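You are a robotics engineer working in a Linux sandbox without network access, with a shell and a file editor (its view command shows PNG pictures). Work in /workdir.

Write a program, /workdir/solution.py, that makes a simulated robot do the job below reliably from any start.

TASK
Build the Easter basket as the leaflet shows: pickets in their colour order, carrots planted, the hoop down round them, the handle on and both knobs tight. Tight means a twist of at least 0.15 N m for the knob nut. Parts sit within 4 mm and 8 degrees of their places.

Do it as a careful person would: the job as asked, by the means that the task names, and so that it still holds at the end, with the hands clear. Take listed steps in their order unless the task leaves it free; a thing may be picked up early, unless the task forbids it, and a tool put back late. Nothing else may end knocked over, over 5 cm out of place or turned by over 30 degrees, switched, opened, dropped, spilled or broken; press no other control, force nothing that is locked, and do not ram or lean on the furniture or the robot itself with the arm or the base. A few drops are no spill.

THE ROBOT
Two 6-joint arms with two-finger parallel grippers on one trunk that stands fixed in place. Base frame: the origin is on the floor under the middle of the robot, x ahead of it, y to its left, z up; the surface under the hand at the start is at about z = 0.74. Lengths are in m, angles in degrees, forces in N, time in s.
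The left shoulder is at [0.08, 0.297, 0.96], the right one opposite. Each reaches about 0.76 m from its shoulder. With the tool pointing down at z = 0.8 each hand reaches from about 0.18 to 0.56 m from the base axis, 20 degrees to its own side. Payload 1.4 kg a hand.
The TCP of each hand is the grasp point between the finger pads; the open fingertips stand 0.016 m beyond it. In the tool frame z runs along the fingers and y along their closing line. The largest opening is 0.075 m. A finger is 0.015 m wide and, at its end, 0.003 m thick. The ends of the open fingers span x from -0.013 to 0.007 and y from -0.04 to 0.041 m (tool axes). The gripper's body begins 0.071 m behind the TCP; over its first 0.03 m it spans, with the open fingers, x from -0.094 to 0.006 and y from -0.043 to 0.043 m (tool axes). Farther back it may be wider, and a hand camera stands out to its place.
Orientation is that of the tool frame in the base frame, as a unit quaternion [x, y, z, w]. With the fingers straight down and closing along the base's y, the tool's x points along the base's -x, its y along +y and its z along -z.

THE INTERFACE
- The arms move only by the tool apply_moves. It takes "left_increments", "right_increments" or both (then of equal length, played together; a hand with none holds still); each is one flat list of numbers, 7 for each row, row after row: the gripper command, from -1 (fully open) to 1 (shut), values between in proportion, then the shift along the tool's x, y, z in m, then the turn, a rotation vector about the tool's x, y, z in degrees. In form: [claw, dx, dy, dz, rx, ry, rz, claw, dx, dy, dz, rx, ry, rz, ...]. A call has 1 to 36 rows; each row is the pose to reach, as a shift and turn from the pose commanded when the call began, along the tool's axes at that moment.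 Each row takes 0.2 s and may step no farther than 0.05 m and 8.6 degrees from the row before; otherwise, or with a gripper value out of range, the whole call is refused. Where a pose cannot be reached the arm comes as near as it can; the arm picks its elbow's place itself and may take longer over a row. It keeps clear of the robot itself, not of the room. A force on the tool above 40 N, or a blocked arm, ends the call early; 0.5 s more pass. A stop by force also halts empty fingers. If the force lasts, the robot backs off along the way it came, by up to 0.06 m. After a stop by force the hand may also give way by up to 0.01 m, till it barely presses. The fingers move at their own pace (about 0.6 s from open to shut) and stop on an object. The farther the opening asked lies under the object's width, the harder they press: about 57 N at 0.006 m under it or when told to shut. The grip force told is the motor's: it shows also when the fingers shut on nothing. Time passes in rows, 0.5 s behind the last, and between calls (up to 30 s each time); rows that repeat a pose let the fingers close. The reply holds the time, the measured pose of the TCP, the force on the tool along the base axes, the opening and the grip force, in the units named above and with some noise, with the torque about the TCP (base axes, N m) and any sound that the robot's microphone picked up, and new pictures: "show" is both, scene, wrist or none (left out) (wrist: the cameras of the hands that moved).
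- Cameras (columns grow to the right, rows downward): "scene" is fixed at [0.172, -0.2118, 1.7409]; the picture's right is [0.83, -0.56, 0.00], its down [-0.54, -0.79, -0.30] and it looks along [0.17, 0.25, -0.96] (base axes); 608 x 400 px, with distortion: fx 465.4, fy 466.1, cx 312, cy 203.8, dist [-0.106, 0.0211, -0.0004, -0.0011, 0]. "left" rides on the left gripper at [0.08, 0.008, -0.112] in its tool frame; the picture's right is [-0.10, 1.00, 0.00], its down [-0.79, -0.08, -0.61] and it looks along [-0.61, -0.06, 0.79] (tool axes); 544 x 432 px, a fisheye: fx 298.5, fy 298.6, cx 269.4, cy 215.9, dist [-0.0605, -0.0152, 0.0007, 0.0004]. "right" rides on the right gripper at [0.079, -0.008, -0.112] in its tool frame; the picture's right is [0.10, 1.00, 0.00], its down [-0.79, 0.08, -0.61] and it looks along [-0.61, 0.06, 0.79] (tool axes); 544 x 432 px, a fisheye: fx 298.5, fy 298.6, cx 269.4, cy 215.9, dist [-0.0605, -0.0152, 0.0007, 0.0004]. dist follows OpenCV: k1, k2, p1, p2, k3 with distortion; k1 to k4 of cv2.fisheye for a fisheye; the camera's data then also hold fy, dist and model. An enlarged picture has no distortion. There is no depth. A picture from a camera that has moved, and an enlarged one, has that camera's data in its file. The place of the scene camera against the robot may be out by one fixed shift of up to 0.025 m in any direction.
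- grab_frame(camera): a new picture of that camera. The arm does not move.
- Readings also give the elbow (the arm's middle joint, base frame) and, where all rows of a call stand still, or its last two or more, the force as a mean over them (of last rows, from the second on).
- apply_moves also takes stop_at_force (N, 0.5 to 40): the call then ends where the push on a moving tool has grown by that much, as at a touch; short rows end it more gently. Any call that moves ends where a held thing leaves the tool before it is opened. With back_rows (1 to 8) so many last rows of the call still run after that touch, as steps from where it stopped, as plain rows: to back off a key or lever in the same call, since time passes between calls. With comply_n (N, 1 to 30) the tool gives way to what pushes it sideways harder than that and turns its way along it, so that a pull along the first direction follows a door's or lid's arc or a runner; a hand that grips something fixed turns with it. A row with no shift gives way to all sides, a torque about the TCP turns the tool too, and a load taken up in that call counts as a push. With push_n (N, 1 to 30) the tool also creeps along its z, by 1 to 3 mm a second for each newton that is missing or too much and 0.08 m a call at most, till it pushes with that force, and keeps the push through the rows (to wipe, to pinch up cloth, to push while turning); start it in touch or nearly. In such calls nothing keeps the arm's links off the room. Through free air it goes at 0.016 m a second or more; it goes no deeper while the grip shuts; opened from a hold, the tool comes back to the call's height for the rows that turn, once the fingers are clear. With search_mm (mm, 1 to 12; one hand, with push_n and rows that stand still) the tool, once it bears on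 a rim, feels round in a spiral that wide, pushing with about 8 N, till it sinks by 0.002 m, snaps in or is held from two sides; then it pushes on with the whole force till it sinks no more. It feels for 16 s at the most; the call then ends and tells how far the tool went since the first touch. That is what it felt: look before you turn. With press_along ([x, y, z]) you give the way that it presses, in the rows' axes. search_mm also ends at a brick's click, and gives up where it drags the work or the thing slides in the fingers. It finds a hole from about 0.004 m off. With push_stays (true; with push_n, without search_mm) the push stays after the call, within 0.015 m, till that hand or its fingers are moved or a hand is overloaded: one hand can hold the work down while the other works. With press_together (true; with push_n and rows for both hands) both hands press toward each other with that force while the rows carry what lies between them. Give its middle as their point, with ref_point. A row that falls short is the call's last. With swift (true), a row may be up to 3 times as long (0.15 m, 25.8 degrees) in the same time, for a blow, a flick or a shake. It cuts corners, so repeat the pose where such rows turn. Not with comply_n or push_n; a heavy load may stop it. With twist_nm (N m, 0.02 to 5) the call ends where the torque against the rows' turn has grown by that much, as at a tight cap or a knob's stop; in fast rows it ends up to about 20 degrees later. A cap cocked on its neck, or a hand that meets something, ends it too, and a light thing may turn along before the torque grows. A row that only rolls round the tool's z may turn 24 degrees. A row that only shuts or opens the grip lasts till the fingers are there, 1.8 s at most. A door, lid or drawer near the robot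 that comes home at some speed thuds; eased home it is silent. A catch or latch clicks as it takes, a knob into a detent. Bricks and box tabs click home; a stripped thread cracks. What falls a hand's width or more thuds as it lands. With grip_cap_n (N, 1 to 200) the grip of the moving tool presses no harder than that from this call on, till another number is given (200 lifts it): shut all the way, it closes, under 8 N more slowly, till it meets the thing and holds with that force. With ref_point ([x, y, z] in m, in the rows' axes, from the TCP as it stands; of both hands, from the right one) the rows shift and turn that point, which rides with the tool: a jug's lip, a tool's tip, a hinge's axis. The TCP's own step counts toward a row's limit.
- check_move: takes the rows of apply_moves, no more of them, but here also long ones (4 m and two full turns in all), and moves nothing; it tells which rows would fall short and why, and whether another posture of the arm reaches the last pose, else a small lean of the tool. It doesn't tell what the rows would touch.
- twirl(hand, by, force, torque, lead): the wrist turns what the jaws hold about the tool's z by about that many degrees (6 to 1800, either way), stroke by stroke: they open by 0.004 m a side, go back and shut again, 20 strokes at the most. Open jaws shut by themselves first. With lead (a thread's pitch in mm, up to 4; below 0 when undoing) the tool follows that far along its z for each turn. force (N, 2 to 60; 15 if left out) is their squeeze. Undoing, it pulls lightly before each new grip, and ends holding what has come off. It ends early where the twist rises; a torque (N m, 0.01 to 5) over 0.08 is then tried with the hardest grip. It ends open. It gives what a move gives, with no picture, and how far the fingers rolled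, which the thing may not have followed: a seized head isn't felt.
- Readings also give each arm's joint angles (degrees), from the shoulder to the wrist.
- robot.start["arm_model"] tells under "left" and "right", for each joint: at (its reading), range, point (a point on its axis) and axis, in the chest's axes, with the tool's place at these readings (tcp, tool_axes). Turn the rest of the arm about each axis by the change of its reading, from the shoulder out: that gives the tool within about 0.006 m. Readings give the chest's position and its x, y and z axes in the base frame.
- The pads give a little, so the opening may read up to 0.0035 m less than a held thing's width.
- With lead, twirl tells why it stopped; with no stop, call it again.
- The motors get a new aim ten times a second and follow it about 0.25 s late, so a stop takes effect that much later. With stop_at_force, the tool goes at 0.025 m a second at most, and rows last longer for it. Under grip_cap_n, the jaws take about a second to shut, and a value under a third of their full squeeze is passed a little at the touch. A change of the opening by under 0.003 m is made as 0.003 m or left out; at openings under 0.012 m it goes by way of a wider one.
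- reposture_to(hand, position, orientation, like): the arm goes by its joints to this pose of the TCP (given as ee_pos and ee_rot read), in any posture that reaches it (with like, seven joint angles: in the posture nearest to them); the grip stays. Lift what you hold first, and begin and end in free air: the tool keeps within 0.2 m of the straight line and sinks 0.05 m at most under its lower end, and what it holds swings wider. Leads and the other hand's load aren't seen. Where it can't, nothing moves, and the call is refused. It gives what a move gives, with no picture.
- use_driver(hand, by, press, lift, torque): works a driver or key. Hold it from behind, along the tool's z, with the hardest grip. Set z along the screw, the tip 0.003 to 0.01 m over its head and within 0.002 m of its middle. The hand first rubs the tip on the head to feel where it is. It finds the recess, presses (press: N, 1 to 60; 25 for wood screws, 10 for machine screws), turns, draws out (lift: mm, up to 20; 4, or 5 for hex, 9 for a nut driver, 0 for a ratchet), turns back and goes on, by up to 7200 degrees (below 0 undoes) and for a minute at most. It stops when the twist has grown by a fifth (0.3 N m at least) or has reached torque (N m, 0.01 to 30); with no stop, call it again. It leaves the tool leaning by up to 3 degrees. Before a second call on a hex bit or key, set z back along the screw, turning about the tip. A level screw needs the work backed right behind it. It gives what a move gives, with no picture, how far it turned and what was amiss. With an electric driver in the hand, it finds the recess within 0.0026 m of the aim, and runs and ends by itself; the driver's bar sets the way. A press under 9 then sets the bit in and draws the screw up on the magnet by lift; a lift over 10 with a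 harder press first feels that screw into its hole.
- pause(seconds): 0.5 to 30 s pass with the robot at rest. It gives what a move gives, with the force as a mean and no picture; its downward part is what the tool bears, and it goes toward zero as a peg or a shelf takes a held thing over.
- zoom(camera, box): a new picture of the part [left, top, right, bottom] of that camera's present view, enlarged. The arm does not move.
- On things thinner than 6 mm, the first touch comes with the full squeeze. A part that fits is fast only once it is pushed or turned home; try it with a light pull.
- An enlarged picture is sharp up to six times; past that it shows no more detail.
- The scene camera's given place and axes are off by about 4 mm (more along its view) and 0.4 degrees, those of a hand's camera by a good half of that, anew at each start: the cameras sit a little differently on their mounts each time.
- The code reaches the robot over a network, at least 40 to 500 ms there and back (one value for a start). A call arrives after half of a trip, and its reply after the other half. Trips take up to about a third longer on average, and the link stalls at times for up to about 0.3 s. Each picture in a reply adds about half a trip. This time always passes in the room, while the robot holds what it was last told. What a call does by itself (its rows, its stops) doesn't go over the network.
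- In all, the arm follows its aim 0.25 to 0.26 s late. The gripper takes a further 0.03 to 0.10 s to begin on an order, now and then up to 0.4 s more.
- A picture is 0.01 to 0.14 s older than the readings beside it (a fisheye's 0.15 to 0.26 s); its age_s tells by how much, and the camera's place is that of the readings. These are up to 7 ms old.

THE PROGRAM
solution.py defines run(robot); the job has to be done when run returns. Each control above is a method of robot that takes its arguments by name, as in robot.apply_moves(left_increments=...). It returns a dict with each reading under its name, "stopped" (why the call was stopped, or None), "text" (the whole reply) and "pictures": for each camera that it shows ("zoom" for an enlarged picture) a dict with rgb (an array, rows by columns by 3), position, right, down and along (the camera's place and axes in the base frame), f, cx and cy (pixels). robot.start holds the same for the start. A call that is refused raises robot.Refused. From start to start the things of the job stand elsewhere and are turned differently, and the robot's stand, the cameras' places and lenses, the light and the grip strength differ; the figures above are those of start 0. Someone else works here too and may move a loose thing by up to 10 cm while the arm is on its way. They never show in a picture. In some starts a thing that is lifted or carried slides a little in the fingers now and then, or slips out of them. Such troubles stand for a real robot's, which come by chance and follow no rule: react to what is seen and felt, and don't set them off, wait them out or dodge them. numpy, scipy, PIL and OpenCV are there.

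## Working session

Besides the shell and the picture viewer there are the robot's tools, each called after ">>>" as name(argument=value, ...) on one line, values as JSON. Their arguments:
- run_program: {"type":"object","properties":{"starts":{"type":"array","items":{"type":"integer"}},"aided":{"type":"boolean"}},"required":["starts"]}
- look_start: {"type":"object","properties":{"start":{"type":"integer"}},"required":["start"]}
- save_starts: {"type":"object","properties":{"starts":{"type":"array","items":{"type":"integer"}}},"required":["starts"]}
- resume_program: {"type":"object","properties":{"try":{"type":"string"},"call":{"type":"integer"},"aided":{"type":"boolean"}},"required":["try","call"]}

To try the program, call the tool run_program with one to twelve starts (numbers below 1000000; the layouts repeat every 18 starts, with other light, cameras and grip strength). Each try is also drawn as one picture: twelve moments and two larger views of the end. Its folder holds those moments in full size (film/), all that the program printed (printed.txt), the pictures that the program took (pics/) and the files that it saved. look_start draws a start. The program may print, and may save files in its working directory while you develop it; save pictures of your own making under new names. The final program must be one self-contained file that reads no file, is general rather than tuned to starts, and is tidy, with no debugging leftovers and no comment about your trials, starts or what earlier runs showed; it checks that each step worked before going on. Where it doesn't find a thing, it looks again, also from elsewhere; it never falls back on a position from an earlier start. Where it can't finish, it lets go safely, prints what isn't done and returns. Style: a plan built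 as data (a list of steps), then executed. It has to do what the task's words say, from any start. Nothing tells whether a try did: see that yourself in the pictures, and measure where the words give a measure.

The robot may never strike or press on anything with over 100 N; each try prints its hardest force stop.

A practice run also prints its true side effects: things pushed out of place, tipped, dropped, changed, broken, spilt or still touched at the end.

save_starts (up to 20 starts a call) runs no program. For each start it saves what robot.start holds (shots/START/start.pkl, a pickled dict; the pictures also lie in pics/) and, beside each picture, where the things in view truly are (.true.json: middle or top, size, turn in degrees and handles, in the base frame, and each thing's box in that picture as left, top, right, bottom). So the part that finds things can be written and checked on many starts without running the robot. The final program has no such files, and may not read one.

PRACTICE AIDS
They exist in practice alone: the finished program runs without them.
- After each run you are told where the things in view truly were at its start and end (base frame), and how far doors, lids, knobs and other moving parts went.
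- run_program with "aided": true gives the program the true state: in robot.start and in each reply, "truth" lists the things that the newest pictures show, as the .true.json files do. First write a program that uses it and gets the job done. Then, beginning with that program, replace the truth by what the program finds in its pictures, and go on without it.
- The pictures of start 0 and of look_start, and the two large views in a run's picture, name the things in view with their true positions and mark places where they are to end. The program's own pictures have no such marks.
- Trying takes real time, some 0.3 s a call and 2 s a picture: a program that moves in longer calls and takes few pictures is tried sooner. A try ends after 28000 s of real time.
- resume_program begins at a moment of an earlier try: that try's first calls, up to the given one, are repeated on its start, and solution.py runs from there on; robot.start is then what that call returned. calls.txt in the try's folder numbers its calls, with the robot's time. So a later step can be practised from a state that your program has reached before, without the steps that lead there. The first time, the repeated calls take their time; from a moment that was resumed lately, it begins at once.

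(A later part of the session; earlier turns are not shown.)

```bash
cd /workdir && sed -n 440,835p solution.py
```

```text
    "white": ((0.01, 0.01), (0.09, -0.08), 0.035, (-0.2, 2.0)),
    "finger": ((0.0, 0.06), (0.12, -0.08), 0.07, (-2.5, -0.3)),
}
DIRECTIONS = 12


def tones(rgb):
    light = np.log(rgb + 6.0)
    return np.stack([light[..., 0] - light[..., 1], light[..., 2] - light[..., 1], light.mean(-1)], -1)


def misfit(tone, paint, shade=0.0):
    """How many spreads a tone lies from a paint; shade admits faces that are that much darker."""
    (u, v), (u1, v1), spread, (dark, bright) = PAINTS[paint]
    x, y, light = tone[..., 0] - u, tone[..., 1] - v, tone[..., 2]
    part = np.clip((x * (u1 - u) + y * (v1 - v)) / ((u1 - u) ** 2 + (v1 - v) ** 2), 0, 1)
    light = np.maximum(dark - shade - light, 0) + np.maximum(light - bright, 0)
    return np.sqrt(((x - part * (u1 - u)) ** 2 + (y - part * (v1 - v)) ** 2) / spread ** 2 + (light / 0.1) ** 2)


def sampled(image, pixels):
    flat = pixels.astype(np.float32).reshape(-1, pixels.shape[-2], 2)
    out = cv2.remap(image, flat, None, cv2.INTER_LINEAR, borderMode=cv2.BORDER_REPLICATE)
    return out.reshape(pixels.shape[:-1] + image.shape[2:])


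class Lens:
    def __init__(self, picture):
        self.focal = np.array([picture["f"], picture.get("fy", picture["f"])], float)
        self.centre = np.array([picture["cx"], picture["cy"]], float)
        self.model, self.dist = picture.get("model"), picture.get("dist")
        self.size = np.array(picture["rgb"].shape[1::-1])
        u, _, v = np.linalg.svd(np.array([picture["right"], picture["down"], picture["along"]]).T)
        self.told = pose(u @ v, picture["position"])

    def project(self, points):
        x, y, z, k = points[..., 0], points[..., 1], points[..., 2], self.dist
        if self.model == "fisheye":
            r = np.hypot(x, y) + 1e-12
            angle = np.minimum(np.arctan2(r, z), 1.3)
            a2 = angle * angle
            scale = angle * (1 + a2 * (k[0] + a2 * (k[1] + a2 * (k[2] + a2 * k[3])))) / r
            u, v = x * scale, y * scale
        else:
            u, v = x / np.maximum(z, 1e-3), y / np.maximum(z, 1e-3)
            if self.model:
                r2 = np.minimum(u * u + v * v, 2.0)
                scale = 1 + r2 * (k[0] + r2 * (k[1] + r2 * k[4]))
                u, v = (u * scale + 2 * k[2] * u * v + k[3] * (r2 + 2 * u * u),
                        v * scale + k[2] * (r2 + 2 * v * v) + 2 * k[3] * u * v)
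        return np.stack([u, v], -1) * self.focal + self.centre

    def shows(self, points, border=3):
        pixels = self.project(points)
        inside = ((pixels > border) & (pixels < self.size - 1 - border)).all(-1)
        return inside & (points[..., 2] > 0.53 * np.linalg.norm(points, axis=-1))


class View(Lens):
    def __init__(self, camera, picture, balance):
        super().__init__(picture)
        self.camera, self.balance = camera, balance
        self.rgb = cv2.GaussianBlur(picture["rgb"].astype(np.float32), (0, 0), 0.7)
        self.tone = (tones(self.rgb) - balance).astype(np.float32)
        self.light = cv2.GaussianBlur(self.tone[..., 2], (0, 0), 1.0)
        self.steady, self._painted, self._borders = True, {}, {}

    def shows(self, points, border=3):
        """A picture from a swaying hand tells nothing, since it is older than the readings that go with it."""
        return super().shows(points, border) & self.steady

    def painted(self, paint):
        if paint not in self._painted:
            mask = 1 / (1 + (misfit(self.tone, paint, 0.3 * (paint == "white")) / 2.2) ** 6)
            self._painted[paint] = (mask * self.standing_out() if paint == "white" else mask).astype(np.float32)
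        return self._painted[paint]

    def level(self, image, wide=False):
        """An image without its bright details, up to about the width of the white parts."""
        angle = ((0.045, 0.06) if self.camera == "scene" else (0.13, 0.3))[wide]
        return cv2.morphologyEx(image, cv2.MORPH_OPEN, np.ones((int(self.focal[0] * angle),) * 2, np.uint8))

    def standing_out(self):
        """Where the view is brighter than the lit table, or than the grey close by."""
        grey = cv2.erode((misfit(self.tone, "white", 0.5) < 3).astype(np.uint8), np.ones((7, 7), np.uint8))
        table, close = np.maximum(self.level(self.light, wide=True), -0.15), self.level(np.where(grey, self.light, 9))
        return np.clip((self.light - np.minimum(table + 0.14, close + 0.2)) / 0.16, 0, 1)

    def streaks(self):
        """Where the view is bright over a small width only, unlike a patch of sunlight."""
        return np.clip((self.light - self.level(self.light)) / 0.5, 0, 1)

    def borders(self, paint, reach):
        """For each direction, how near a pixel is to a border of that paint facing that way (half size)."""
        if (paint, reach) not in self._borders:
            smooth = cv2.GaussianBlur(self.painted(paint), (0, 0), 1.0)
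            dx, dy = (cv2.Sobel(smooth, cv2.CV_32F, *d, scale=-1 / 8) for d in ((1, 0), (0, 1)))
            strength = np.hypot(dx, dy) + 1e-6
            disc = cv2.getStructuringElement(cv2.MORPH_ELLIPSE, (reach // 2 * 2 + 1,) * 2)
            maps = []
            for a in np.arange(DIRECTIONS) * 2 * np.pi / DIRECTIONS:
                facing = np.clip(((dx * float(np.cos(a)) + dy * float(np.sin(a))) / strength - 0.75) * 6, 0, 1)
                edge = cv2.dilate(np.minimum(strength * 7, 1) * facing, np.ones((2, 2), np.uint8))[::2, ::2]
                edge = cv2.GaussianBlur(cv2.dilate(edge, disc), (0, 0), 0.3 + reach / 4)
                maps.append(np.pad(edge, 1))
            self._borders[paint, reach] = np.array(maps)
        return self._borders[paint, reach]


def table_tone(picture):
    """The commonest greyish tone on the work area."""
    lens = Lens(picture)
    grid = np.stack(np.meshgrid(np.arange(0.25, 0.6, 0.012), np.arange(-0.3, 0.25, 0.012), [TABLE]), -1)
    points = carry(inverse(lens.told), grid.reshape(-1, 3))
    image = cv2.GaussianBlur(picture["rgb"].astype(np.float32), (0, 0), 1.0)
    found = tones(sampled(image, lens.project(points)))
    found = found[lens.shows(points) | (lens.shows(points).sum() < 30)]
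    lit = found[:, 2] > min(np.log(62), np.percentile(found[:, 2], 80) - 0.2)
    found = found[lit & (abs(found[:, :2] - np.median(found[lit, :2], 0)) < 0.17).all(1)]
    near = np.linalg.norm((found[:, None] - found) / (0.03, 0.03, 0.15), axis=-1) < 1
    return found[near[near.sum(1).argmax()]].mean(0)


# ---------------------------------------------------------------- fitting shapes to pictures

class Outline:
    """The samples of a shape's outline that a view should show, with the shape at `place` in its axes.

    `others` may hide it: each is a shape, its pose, and whether that is given in the first shape's axes.
    """

    def __init__(self, view, shape, place, others, limit, margin=1.5 * MM):
        index, outward = shape.outline(inverse(place)[:3, 3])
        points = carry(place, shape.point[index])
        keep, behind = view.shows(points), np.full((2, len(index)), np.inf)
        self.whole = len(index)
        for k, (other, at, rides) in enumerate([(shape, place, False), *others]):
            rows, at = np.flatnonzero(keep), place @ at if rides else at
            keep[rows], depths = self._sights(shape, index[rows], points[rows], other, at, margin if k else None)
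            behind[:, rows] = np.minimum(behind[:, rows], depths)
        keep &= shape.rim[index] | (behind[0] <= behind[1])
        self.count = int(keep.sum())
        chosen = np.flatnonzero(keep)
        if self.count > limit:
            chosen = chosen[np.sort(np.random.default_rng(0).permutation(self.count)[:limit])]
        index, outward = index[chosen], outward[chosen]
        self.point, self.paint, self.rim = shape.point[index], shape.paint[index], shape.rim[index]
        self.owner, self.face = shape.owner[index], shape.face[index]
        self.pixel = view.project(carry(place, self.point))
        along = unit(view.project(carry(place, self.point + 0.1 * MM * shape.tangent[index])) - self.pixel)
        normal = along[:, ::-1] * (1, -1)
        out = view.project(carry(place, self.point + 0.1 * MM * outward)) - self.pixel
        self.normal = normal * np.sign((normal * out).sum(1))[:, None]
        self.scale = np.linalg.norm(out, axis=1) / (0.1 * MM)
        moved = [view.project(carry(nudged(place, step), self.point)) - self.pixel for step in np.eye(6) * 1e-5]
        self.slope = (np.stack(moved, -1) * self.normal[..., None]).sum(1) / 1e-5
        self.swell = ((view.project(carry(place, self.point * shape.swelling)) - self.pixel) * self.normal).sum(1)

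    @staticmethod
    def _sights(shape, index, points, other, at, margin):
        """Which samples the other shape leaves in sight, and how far behind each it shows another paint, and the same."""
        back = inverse(at)
        eye, rays = back[:3, 3], points @ back[:3, :3].T
        length = np.linalg.norm(rays, axis=1)
        free, depths = np.ones(len(index), bool), np.full((2, len(index)), np.inf)
        for k, solid in enumerate(other.solids):
            to = solid.middle - eye
            near = np.flatnonzero(to @ to - (rays @ to / length) ** 2 < (solid.radius + 6 * MM) ** 2)
            if margin is None:
                near = near[shape.owner[index[near]] != k]
            if len(near):
                enter, leave = solid.crossing(eye, rays[near], 0.3 * MM if margin is None else margin)
                free[near[(enter < leave) & (enter < 1 - (1 * MM + 2 * (margin or 0)) / length[near]) & (enter > 0)]] = False
                same = (shape.paint[index[near]] == solid.paint).astype(int)
                met = (enter < leave) & (np.where(same, leave, enter) > 1)
                depths[same, near] = np.minimum(depths[same, near], np.where(met, enter, np.inf))
        return free, depths

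    def doubt(self, spread):
        return np.sqrt(np.maximum((self.slope @ spread * self.slope).sum(1), 1e-9))

    def candidates(self, view, reach):
        """Along each sample's normal: where colour steps lie (pixels), and how well each suits its paint."""
        steps = np.arange(-reach - 3, reach + 4)
        lines = self.pixel[:, None] + self.normal[:, None] * steps[:, None]
        side = (self.normal[:, ::-1] * (1, -1))[:, None]
        colour = np.mean([sampled(view.rgb, lines + k * side) for k in (-1.5, 0, 1.5)], axis=0)
        change = colour[:, 2:] - colour[:, :-2]
        change = np.sqrt(((change - 0.5 * change.mean(-1, keepdims=True)) ** 2).sum(-1))
        before, here, after = change[:, 1:-3], change[:, 2:-2], change[:, 3:-1]
        offset = steps[3:-3] + 0.5 * (before - after) / np.minimum(before - 2 * here + after, -1e-6)
        tone = tones(colour) - view.balance
        inner, outer = tone[:, :-6], tone[:, 6:]
        contrast = np.linalg.norm((inner - outer) * (1.5, 1.5, 1), axis=-1)
        score = ((here >= before) & (here > after)) * np.clip((contrast - 0.05) / 0.15, 0, 1)
        score = score * np.clip(here / (change.max(1, keepdims=True) * 0.25 + 2.5), 0, 1)
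        self.blind = np.zeros(len(score), bool)
        for paint in set(self.paint):
            rows = self.paint == paint
            sides = np.array([inner[rows, reach], outer[rows, reach]])
            self.blind[rows] = ((misfit(sides, paint) < 2.5) & ((sides[..., 2] > 0.1) | (paint != "white"))).all(0)
            better = misfit(outer[rows], paint) - misfit(inner[rows], paint)
            brighter = (inner[rows, :, 2] - outer[rows, :, 2]) * (5 * self.rim[rows, None] - 2 * (paint == "finger"))
            suits = np.clip(0.5 + np.clip(better / 2, -1, 1.5) + np.clip(brighter, -0.5, 0.7), 0.03, 1)
            score[rows] *= suits / (1 + (misfit(inner[rows], paint, 0.6) / 3.5) ** 4)
        return np.where(score > 0, offset, 0), score


class Fit:
    """A shape's pose in a camera's axes, and what the picture alone tells of a further nudge."""

    def __init__(self, place, information=np.zeros((6, 6)), pull=np.zeros(6), share=0.0, fair=0.0, count=0, seen=0.0):
        self.place, self.information, self.pull = place, information, pull
        self.share, self.fair, self.count, self.seen = share, fair, count, seen

    def surprise(self, expected, spread, looser):
        """How much less the picture disagrees with the expected pose once that is doubted more (chi squared)."""
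        pull = self.pull - self.information @ gap(self.place, expected)
        tight, loose = (pull @ c @ np.linalg.solve(self.information @ c + np.eye(6), pull) for c in (spread, spread + looser))
        return loose - tight


def search(view, shape, guess, spread, others, rng):
    """Coarse poses of a shape whose place is too unsure for its edges to be followed."""
    outline = Outline(view, shape, guess, others, 120)
    if outline.count < 8:
        return [guess]
    doubt = np.percentile(outline.doubt(spread), 75)
    if doubt < 3:
        return [guess]
    values, axes = np.linalg.eigh(spread)
    root = axes * np.sqrt(np.maximum(values, 0))
    bins = np.round(np.arctan2(outline.normal[:, 1], outline.normal[:, 0]) / (2 * np.pi) * DIRECTIONS)
    bins = bins.astype(int) % DIRECTIONS
    draws, width = rng.normal(size=(1500, 6)) * 1.2, 0.35
    for reach in [r for r in (16, 8, 4) if r < doubt * 0.7] + [2, 2]:
        steps = draws @ root.T
        points = Rotation.from_rotvec(steps[:, 3:]).as_matrix() @ outline.point.T + steps[:, :3, None]
        cell = np.rint(view.project(carry(guess, points.transpose(0, 2, 1))) / 2).astype(int) + 1
        score = -0.004 * (draws ** 2).sum(1)
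        for paint in set(outline.paint):
            maps, rows = view.borders(paint, reach), outline.paint == paint
            u, v = (np.clip(cell[:, rows, k], 0, maps.shape[2 - k] - 1) for k in (0, 1))
            score += maps[bins[rows], v, u].sum(1) / len(bins)
        best = draws[np.argsort(-score)[:25]]
        width = min(width, 0.7 * reach / doubt)
        noise = rng.normal(size=(700, 6)) * width * rng.choice((0.5, 1, 2.5), (700, 1))
        draws = np.vstack([best, best[rng.integers(0, 25, 700)] + noise])
    starts = [best[0]]
    for draw in best[1:]:
        if len(starts) < 2 and np.abs(outline.slope @ root @ (draw - starts[0])).mean() > 4:
            starts.append(draw)
    return [nudged(guess, root @ draw) for draw in starts]


def follow(view, shape, start, guess, spread, others):
    """Pull the shape's outline onto the picture's edges; the seventh unknown is its girth."""
    place, prior, girth = start, block_diag(np.linalg.inv(spread + np.eye(6) * 1e-12), 1), 0.0
    for reach, widths in ((12, (5, 4, 3, 2.5)), (7, (2.5, 2, 1.5)), (4, (1.5, 1.2, 1, 1))):
        outline = Outline(view, shape, place, others, 450)
        if outline.count < 8:
            return Fit(place, count=outline.count)
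        offset, score = outline.candidates(view, reach)
        variance = (0.5 ** 2 + (0.12 * MM * outline.scale) ** 2) * max(1, len(score) / 60)
        home, step, slope = np.r_[gap(place, guess), 0], np.r_[np.zeros(6), girth], np.c_[outline.slope, outline.swell]
        for width in widths:
            width = np.hypot(width, 0.12 * MM * outline.scale)[:, None]
            like = score * np.exp(-0.5 * ((offset - (slope @ step)[:, None]) / width) ** 2)
            weight = like / (like.sum(1, keepdims=True) + 0.15) / variance[:, None]
            information = slope.T * weight.sum(1) @ slope
            pull = slope.T @ (weight * offset).sum(1)
            step = np.linalg.solve(information + prior, pull + prior @ home)
        place, girth = nudged(place, step[:6]), step[6]
    shared = information[:6, 6] / (information[6, 6] + 1)
    pull, information = pull[:6] - shared * pull[6], information[:6, :6] - np.outer(shared, information[6, :6])
    found, worth = np.minimum(like.max(1) * 1.5, 1), np.where((outline.paint == "white") & ~outline.rim, 0.3, 1)
    fit = Fit(place, information, pull - information @ step[:6], found @ worth / worth.sum(),
              found @ worth / (np.maximum(found, ~outline.blind) @ worth + 1e-6), outline.count, outline.count / outline.whole)
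    fit.outline, fit.like = outline, like
    return fit


def track(view, shape, guess, spread, others=()):
    starts = search(view, shape, guess, spread, others, np.random.default_rng(1))
    return max((follow(view, shape, s, guess, spread, others) for s in starts), key=lambda fit: fit.share)


# ---------------------------------------------------------------- searching the table

GRID = 4 * MM
AREA = np.stack(np.meshgrid(np.arange(0.12, 0.78, GRID), np.arange(-0.52, 0.46, GRID), indexing="ij"), -1)


def cell_of(points):
    """The indices into AREA of these points."""
    index = np.rint((points[..., :2] - AREA[0, 0]) / GRID).astype(int)
    return tuple(np.clip(index[..., k], 0, AREA.shape[k] - 1) for k in (0, 1))


def stencil(kind, rest):
    """Points on a resting thing's paint and points just round it, with the weight of each."""
    rng, skin = np.random.default_rng(0), kind.shape.skin
    on = carry(rest, skin[np.min([s.distance(skin) for s in kind.shape.solids if s.paint == kind.paint], 0) < 0.1 * MM])
    round_it = rng.uniform(on.min(0) - 12 * MM, on.max(0) + 12 * MM, (1500, 3))
    round_it[:, 2] = np.median(on[:, 2])
    apart = cKDTree(on[:, :2]).query(round_it[:, :2])[0]
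    on, round_it = rng.permutation(on)[:70], round_it[(apart > 7 * MM) & (apart < 12 * MM)][:50]
    return np.vstack([on, round_it]), np.r_[np.full(len(on), 1 / len(on)), np.full(len(round_it), -1 / len(round_it))]


def likely_poses(view, camera, paint, kind, rests, allowed, count=4):
    """Where in the allowed part of AREA the paint in a view best suits a thing that lies in one of these ways."""
    paint = paint * view.streaks() if kind.paint == "white" else paint
    mask, back, margin = cv2.GaussianBlur(paint, (0, 0), 1.2), inverse(camera), 32

    @functools.lru_cache(maxsize=None)
    def layer(level):
        points = carry(back, np.dstack([AREA, np.full(allowed.shape, TABLE + level * GRID)]))
        return np.pad(sampled(mask, view.project(points)) * view.shows(points), margin)

    best, poses, which = np.zeros(allowed.shape, np.float32), [], np.zeros(allowed.shape, int)
    for rest in rests:
        points, weights = stencil(kind, rest)
        period = 360 / len(kind.variants) if abs(rest[2, 2]) > 0.999 else 360
        for yaw in np.arange(0, period, 6 * MM / np.linalg.norm(points[:, :2], axis=1).max() / DEG):
            score = np.zeros_like(best)
            for (i, j, level), weight in zip(np.rint(carry(about("z", yaw), points) / GRID).astype(int), weights):
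                score += float(weight) * layer(level)[margin + i:, margin + j:][:best.shape[0], :best.shape[1]]
            which[score > best], best = len(poses), np.maximum(best, score)
            poses.append(about("z", yaw) @ rest)
    best, found = best * allowed, []
    while len(found) < count and best.max() > 0.3:
        peak = np.unravel_index(best.argmax(), best.shape)
        found.append(shift(*AREA[peak], TABLE) @ poses[which[peak]])
        best[np.linalg.norm(AREA - AREA[peak], axis=-1) < 20 * MM] = 0
    return found


class Poll:
    """Several views vote on how a thing lies: a pixel's vote is 1 on its paint, 0 where it may be hidden, else below 0."""

    def __init__(self, kind, floor):
        self.kind, self.floor, self.sights, rng = kind, floor, [], np.random.default_rng(0)
        faces = np.vstack([solid.faces for solid in kind.shape.solids]) - kind.shape.middle
        paints = np.array([kind.paints.index(solid.paint) for solid in kind.shape.solids for _ in solid.faces])
        normals = np.cross(faces[:, 1] - faces[:, 0], faces[:, 2] - faces[:, 0])
        areas = np.cumsum(np.linalg.norm(normals, axis=1))
        chosen = rng.permutation(np.searchsorted(areas, np.linspace(0, areas[-1], 400, endpoint=False)))
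        self.points = (rng.dirichlet((1, 1, 1), len(chosen))[..., None] * faces[chosen]).sum(1)
        self.normals, self.paints = unit(normals[chosen]), paints[chosen]

    def add(self, view, camera, votes):
        pixels_per_mm = view.focal[0] * MM / (camera[2, 3] - TABLE)
        blurred = {mm: [cv2.GaussianBlur(image, (0, 0), mm * pixels_per_mm) for image in votes] for mm in (3, 1.5, 0.7)}
        self.sights.append((view, camera, blurred))

    def votes(self, points, paints, blur):
        above = points[..., 2] > self.floor[cell_of(points)]
        for view, camera, blurred in self.sights:
            seen = carry(inverse(camera), points)
            votes = np.choose(paints, [sampled(image, view.project(seen)) for image in blurred[blur]])
            yield votes * view.shows(seen) * above, unit(points - camera[:3, 3])

    def tally(self, turns, places, blur, count):
        """The votes that the thing's silhouettes gather at each of these poses, and the most that they could."""
        points = self.points[:count] @ turns.transpose(0, 2, 1) + places[:, None]
        normals = self.normals[:count] @ turns.transpose(0, 2, 1)
        areas = [(votes, abs((normals * rays).sum(-1))) for votes, rays in self.votes(points, self.paints[:count], blur)]
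        return sum((votes * area).mean(1) for votes, area in areas), sum(area.mean(1) for _, area in areas)

    def gathered(self, at):
        return self.tally(at[None, :3, :3], carry(at, [self.kind.shape.middle]), 0.7, None)[0][0]

    def winner(self):
        """The pose with the most votes, and their mean there."""
        rng = np.random.default_rng(0)
        cells = np.concatenate([np.dstack([AREA, np.full(AREA.shape[:2], TABLE + z)]) for z in np.arange(0.002, 0.2, GRID)])
        votes = sum(votes for votes, _ in self.votes(cells, self.paints.max(), 1.5))
        cells = cells.reshape(-1, 3)[np.argsort(-votes, None)[:len(self.kind.shape.skin)]]
        turns = Rotation.random(30000, random_state=0).as_matrix()
        anchors = rng.choice(self.points[self.paints == self.paints.max()], len(turns))
        places = rng.choice(cells, len(turns)) - (turns @ anchors[..., None])[..., 0]
        for blur, rivals, count, stride in ((3, 300, 50, 8 * MM), (1.5, 40, 120, 4 * MM), (0.7, 6, 400, 2 * MM)):
            kept = np.argsort(-self.tally(turns, places, blur, count)[0])[:rivals]
            turns = np.vstack([turns[kept], turns[kept] * (1, -1, -1)])
            places, scores = np.vstack([places[kept]] * 2), np.full(2 * rivals, -np.inf)
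            for _ in range(int(200 / blur)):
                shifts, spins = rng.normal(size=(2, len(turns), 3)) * stride * rng.uniform(size=(2, len(turns), 1)) ** 2
                spins[:, 2] *= 4 if self.kind.shape.size < SMALL else 1
                tried = turns @ Rotation.from_rotvec(spins * 3 / self.kind.shape.size).as_matrix(), places + shifts
                gathered = self.tally(*tried, blur, count)[0]
                better = gathered > scores
                turns[better], places[better], scores[better] = tried[0][better], tried[1][better], gathered[better]
        scores, most = self.tally(turns, places, blur, count)
        best = np.argmax(scores * (1 + 0.01 * turns[:, 2, 2]))
        return pose(turns[best], places[best]) @ shift(*-self.kind.shape.middle), scores[best] / most[best]
```

```bash
cd /workdir && cat src/d_arm.py src/e_belief.py
```

```text
# ---------------------------------------------------------------- the arms' geometry

SHOULDER_AT = {"left": np.array([0.06, 0.3, 0.96]), "right": np.array([0.06, -0.3, 0.96])}
UPPER_ARM, FOREARM, FOREARM_BEND = 0.264, np.hypot(0.245, 0.06), np.arctan2(0.245, 0.06) / DEG
WRIST_LINK, HAND_LENGTH, CRANK = 0.074, 0.1663, 0.044
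JOINT_LOW = np.array([-140, -88, -180, -88, -88, -118])
JOINT_HIGH = np.array([140, 118, 175, 88, 88, 118])
STEADY_ELBOW = 31.5  # An arm that is straighter than this sways about its aim.


def links(hand, q):
    """The frames of the six joints and of the tool, at joint angles q (degrees)."""
    steps = (pose(None, SHOULDER_AT[hand]) @ about("z", q[0]), shift(0.02) @ about("y", q[1]),
             shift(z=UPPER_ARM) @ about("y", q[2] - 90), shift(0.245, 0, 0.06) @ about("y", q[3] - 90),
             shift(z=-WRIST_LINK) @ about("x", q[4]), about("z", q[5]), shift(-CRANK, 0, -HAND_LENGTH) @ DOWN)
    return list(itertools.accumulate(steps, np.matmul))


def tool_at(hand, q):
    return links(hand, q)[-1]


def levers(hand, q):
    """The torque that each joint bears for a force and a moment at the TCP."""
    *frames, tool = links(hand, q)
    axes = np.array([frame[:3, k] for frame, k in zip(frames, (2, 1, 1, 1, 0, 2))])
    return np.c_[np.cross(axes, tool[:3, 3] - np.array(frames)[:, :3, 3]), axes]


def joints_for(hand, tools):
    """Joint angles for one tool pose or a stack of them; too far a pose gives an overstretched elbow."""
    x, y, z, p = (tools[..., :3, k] for k in range(4))
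    wrist = p - HAND_LENGTH * z - CRANK * x - SHOULDER_AT[hand]
    swing = np.arctan2(wrist[..., 1], wrist[..., 0])
    out = np.stack([np.cos(swing), np.sin(swing), 0 * swing], -1)
    side = np.stack([-np.sin(swing), np.cos(swing), 0 * swing], -1)
    pitch = np.arctan2(-(z * out).sum(-1), -z[..., 2])
    r = np.hypot(wrist[..., 0], wrist[..., 1]) - 0.02 + WRIST_LINK * np.sin(pitch)
    h = wrist[..., 2] + WRIST_LINK * np.cos(pitch)
    cosine = (r * r + h * h - UPPER_ARM ** 2 - FOREARM ** 2) / (2 * UPPER_ARM * FOREARM)
    bend = np.arccos(np.clip(cosine, -1, 1))
    shoulder = np.arctan2(r, h) - np.arctan2(FOREARM * np.sin(bend), UPPER_ARM + FOREARM * np.cos(bend))
    elbow = bend + (90 - FOREARM_BEND) * DEG
    q = [swing, shoulder, elbow - np.maximum(cosine - 1, 0), pitch + np.pi - shoulder - elbow,
         np.arcsin(np.clip((z * side).sum(-1), -1, 1)), np.arctan2(-(x * side).sum(-1), (y * side).sum(-1))]
    return np.stack(q, -1) / DEG


def slack_of(q):
    """Degrees left to the nearest joint limit; toward the stretched elbow, 2 mm of reach count as a degree."""
    bend = (q[..., 2] - 90 + FOREARM_BEND) * DEG
    stretch = np.where(bend > 0, 1 - np.cos(bend), bend) * UPPER_ARM * FOREARM / (UPPER_ARM + FOREARM)
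    return np.minimum(np.minimum(q - JOINT_LOW, JOINT_HIGH - q).min(-1), stretch / (2 * MM) - 2.4)


# ---------------------------------------------------------------- what is believed

def doubt(millimetres, degrees):
    """The covariance of a nudge, from its spreads along and about the three axes."""
    return np.diag(np.r_[np.broadcast_to(millimetres, 3) * MM, np.broadcast_to(degrees, 3) * DEG] ** 2)


def seen_from(a):
    """Turns a nudge of a frame into the nudge of the frame that rides on it at a."""
    back, (x, y, z) = a[:3, :3].T, a[:3, 3]
    return np.block([[back, back @ np.array([[0, z, -y], [-z, 0, x], [y, -x, 0]])], [np.zeros((3, 3)), back]])


def doubt_at(a, millimetres, degrees):
    """The same doubt of a frame, for the frame that rides on it at a."""
    return seen_from(a) @ doubt(millimetres, degrees) @ seen_from(a).T


class Belief:
    """One Kalman filter over the errors of the arms, the cameras and all things."""

    def __init__(self):
        self.cover, self.members = np.zeros((0, 0)), []

    def enrol(self, member, cover):
        start = len(self.cover)
        self.cover = block_diag(self.cover, cover)
        self.members.append(member)
        return slice(start, len(self.cover))

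    def relation(self, a, b):
        """The pose of b in a (None: the room), and how it hangs on the errors."""
        if a is None:
            return b.pose(), b.slope()
        place = inverse(a.pose()) @ b.pose()
        return place, b.slope() - seen_from(place) @ a.slope()

    def expect(self, a, b):
        place, slope = self.relation(a, b)
        return place, slope @ self.cover @ slope.T

    def learn(self, a, b, place, information, pull=np.zeros(6)):
        """Take in that b is at `place` in a."""
        total = np.zeros(len(self.cover))
        for _ in range(3):
            now, slope = self.relation(a, b)
            shared = self.cover @ slope.T
            gain = shared @ np.linalg.inv(information @ slope @ shared + np.eye(6))
            step = gain @ (information @ (gap(now, place) + slope @ total) + pull) - total
            total += step
            for member in self.members:
                member.correct(step[member.block])
        self.cover = self.cover - gain @ information @ shared.T
        self.cover = (self.cover + self.cover.T) / 2


class Node:
    """A frame that is believed to be at `at` in its parent."""

    def __init__(self, belief, at, cover, parent=None):
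        self.belief, self.at, self.parent = belief, at, parent
        self.block = belief.enrol(self, cover)

    def pose(self):
        return self.parent.pose() @ self.at if self.parent else self.at

    def slope(self):
        slope = seen_from(self.at) @ self.parent.slope() if self.parent else np.zeros((6, len(self.belief.cover)))
        slope[:, self.block] += np.eye(6)
        return slope

    def correct(self, step):
        self.at = nudged(self.at, step)

    def loosen(self, cover):
        self.belief.cover[self.block, self.block] += cover

    def put(self, parent, at, cover):
        self.parent, self.at = parent, at
        self.belief.cover[self.block] = self.belief.cover[:, self.block] = 0
        self.loosen(cover)

    def pass_to(self, parent):
        """Ride on another parent from now on, without moving."""
        at, slope = self.belief.relation(parent, self)
        change = np.eye(len(self.belief.cover))
        change[self.block] = slope
        self.belief.cover = change @ self.belief.cover @ change.T
        self.parent, self.at = parent, at

    def rides_on(self, other):
        return self.parent is not None and (self.parent is other or self.parent.rides_on(other))


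class Thing(Node):
    def __init__(self, belief, kind):
        super().__init__(belief, np.eye(4), np.zeros((6, 6)))
        self.kind, self.name = kind, kind.name
        self.found, self.fallen, self.askew, self.seat, self.false_alarms = False, False, False, None, 0

    @property
    def shape(self):
        pinched = self.name == "carrot" and isinstance(self.parent, Arm)
        return carrot_shape(round(self.parent.width * 2) / 2) if pinched else self.kind.shape

    def put(self, parent, at, cover):
        super().put(parent, at, cover)
        self.seat, self.askew = None, False

    def loosen(self, cover):
        free = np.r_[np.ones(5), not self.kind.round]
        super().loosen(cover * free * free[:, None])

    def turn_round(self):
        """Swap the names of its two equal ends."""
        signs = np.array([-1, -1, 1, -1, -1, 1])
        self.belief.cover[self.block] *= signs[:, None]
        self.belief.cover[:, self.block] *= signs
        self.at = self.at @ about("z", 180)

    def middle(self):
        return carry(self.pose(), self.shape.middle)

    def corners(self):
        return carry(self.pose(), self.shape.corners)

    def depth(self):
        """How far (mm) it must be lifted to be out of its seat, or of whatever it may have fallen into."""
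        if self.askew:
            return HOLE_DEPTH if self.shape.size < SMALL else STUD_TOP - (self.corners()[:, 2].min() - TABLE) / MM
        return max(self.seat.levels, default=0) - self.seat.miss(self).height if self.seat else 0.0

    def leaning(self, height):
        """The pose of its seat, moved with its lean: tilted for a round thing, else shifted as far as it leans at that height."""
        if self.kind.round:
            return self.pose() @ about("z", -yaw_of(inverse(self.seat.pose()) @ self.pose()))
        return shift(*carry(self.pose(), (0, 0, height)) - carry(self.seat.pose(), (0, 0, height))) @ self.seat.pose()

    def unrest(self):
        """How it may have moved unnoticed: in the fingers, in its seat, on other things, or on the table."""
        if isinstance(self.parent, Arm):
            by_faces = self.name.endswith("picket") and not self.parent.grasp.rough
            return doubt_at(self.at, (4, 0.5, 4), (0.6, 7, 0.8) if by_faces else (2, 7, 1.5))
        if self.parent:
            return doubt((0.3, 0.3, 0.5), (5, 5, 1) if self.name == "carrot" else (3, 3, 1))
        if self.askew:
            return doubt_at(shift(*-self.shape.middle), 4, 8)
        return doubt_at(pose(self.at[:3, :3]), (6, 6, 0), (0, 0, 5))


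class Arm:
    """Where the tool truly is, given the motors' readings: a model whose errors the pictures teach."""

    SPREADS = {"offset": np.array([1.5, 1.2, 1.5, 2.5, 2.5, 1.5]), "scale": np.full(6, 0.012),
               "sag": np.array([0, 0.1, 0.3, 0.5, 0.2, 0]), "backlash": np.full(6, 0.04),
               "footing": np.r_[np.array([6, 4, 3]) * MM, np.array([0.35, 0.35, 0]) * DEG],
               "lean": np.array([0.5, 1.2, 0.3, 0.4, 1.0, 0.2]) * DEG,
               "hand": np.r_[np.full(3, 0.5 * MM), np.array([0.2, 0.2, 0.8]) * DEG],
               "slack": np.r_[np.full(3, 0.45 * MM), np.full(3, 0.13 * DEG)]}
    BACKLASH = np.array([0.16, 0.08, 0.04, 0.03, 0.07, 0.04])
    MIDDLE = np.array([0, 30, 75, 60, 0, 0])
    WEIGHTS = ((1, (0, 0, 0.13), 14), (2, (0.12, 0, 0.05), 10), (3, (0, 0, -0.05), 4.5), (4, (0, 0, 0), 4), (5, (0, 0, -0.07), 7))

    def __init__(self, belief, name, q):
        self.belief, self.name, self.parent = belief, name, None
        self.q, self.play, self.load = q, np.zeros(6), (np.zeros(3), 0.0)
        self.spread = np.array(list(self.SPREADS.values()))
        self.error = np.zeros(self.spread.size)
        self.block = belief.enrol(self, np.eye(self.spread.size))
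        self._pose = self._slope = None

    def weight_on_joints(self, q):
        frames, torque = links(self.name, q), np.zeros(6)
        for link, point, weight in (*self.WEIGHTS, (6, *self.load)):
            place = carry(frames[link], point)
            for j in range(1, min(link, 4) + 1):
                lever, axis = place - frames[j][:3, 3], frames[j][:3, 0 if j == 4 else 1]
                torque[j] += weight * (lever[0] * axis[1] - lever[1] * axis[0])
        return torque

    def truly(self, q, play, error=None, load=None):
        error = self.error if error is None else error
        load = self.weight_on_joints(q) if load is None else load
        offset, scale, sag, backlash, footing, lean, hand, slack = error.reshape(-1, 6) * self.spread
        frames = links(self.name, q + offset + scale * (q - self.MIDDLE) + sag * load - (self.BACKLASH + backlash) * play)
        tool = frames[-1]
        tool[:3, :3] = turn(frames[0][:3, :3] @ lean[:3] + lean[3:]) @ tool[:3, :3]
        foot = shift(*SHOULDER_AT[self.name])
        return nudged(nudged(foot, footing) @ inverse(foot) @ tool, hand + slack)

    def reading_for(self, target, play=np.zeros(6)):
        """The joint readings at which the tool is truly at the target."""
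        told = target
        for _ in range(4):
            q = joints_for(self.name, told)
            told = tool_at(self.name, q) @ inverse(self.truly(q, play)) @ target
        return joints_for(self.name, told)

    def pose(self):
        if self._pose is None:
            self._pose = self.truly(self.q, self.play)
        return self._pose

    def slope(self):
        if self._slope is None:
            load = self.weight_on_joints(self.q)
            self._slope = np.array([gap(self.pose(), self.truly(self.q, self.play, self.error + step, load)) / 1e-3
                                    for step in np.eye(len(self.error)) * 1e-3]).T
        slope = np.zeros((6, len(self.belief.cover)))
        slope[:, self.block] = self._slope
        return slope

    def correct(self, step):
        self.error, self._pose = self.error + step, None

    def loosen(self, share):
        """Doubt what has been learnt, by a share of the doubt at the start."""
        self.belief.cover[self.block, self.block] += share * np.eye(len(self.error))

    def rides_on(self, other):
        return False

    def moved_to(self, q):
        change = q - self.q
        kept = np.exp(-np.linalg.norm(change) / 12 - min(np.linalg.norm(change), 0.5) / 10)
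        slack = slice(self.block.stop - 6, self.block.stop)
        self.belief.cover[slack] *= kept
        self.belief.cover[:, slack] *= kept
        self.belief.cover[slack, slack] += np.eye(6) * (1 - kept ** 2)
        self.error[-6:] *= kept
        self.q, self.play = q, np.clip(self.play + change / 0.15, -1, 1)
        self._pose = self._slope = None
```

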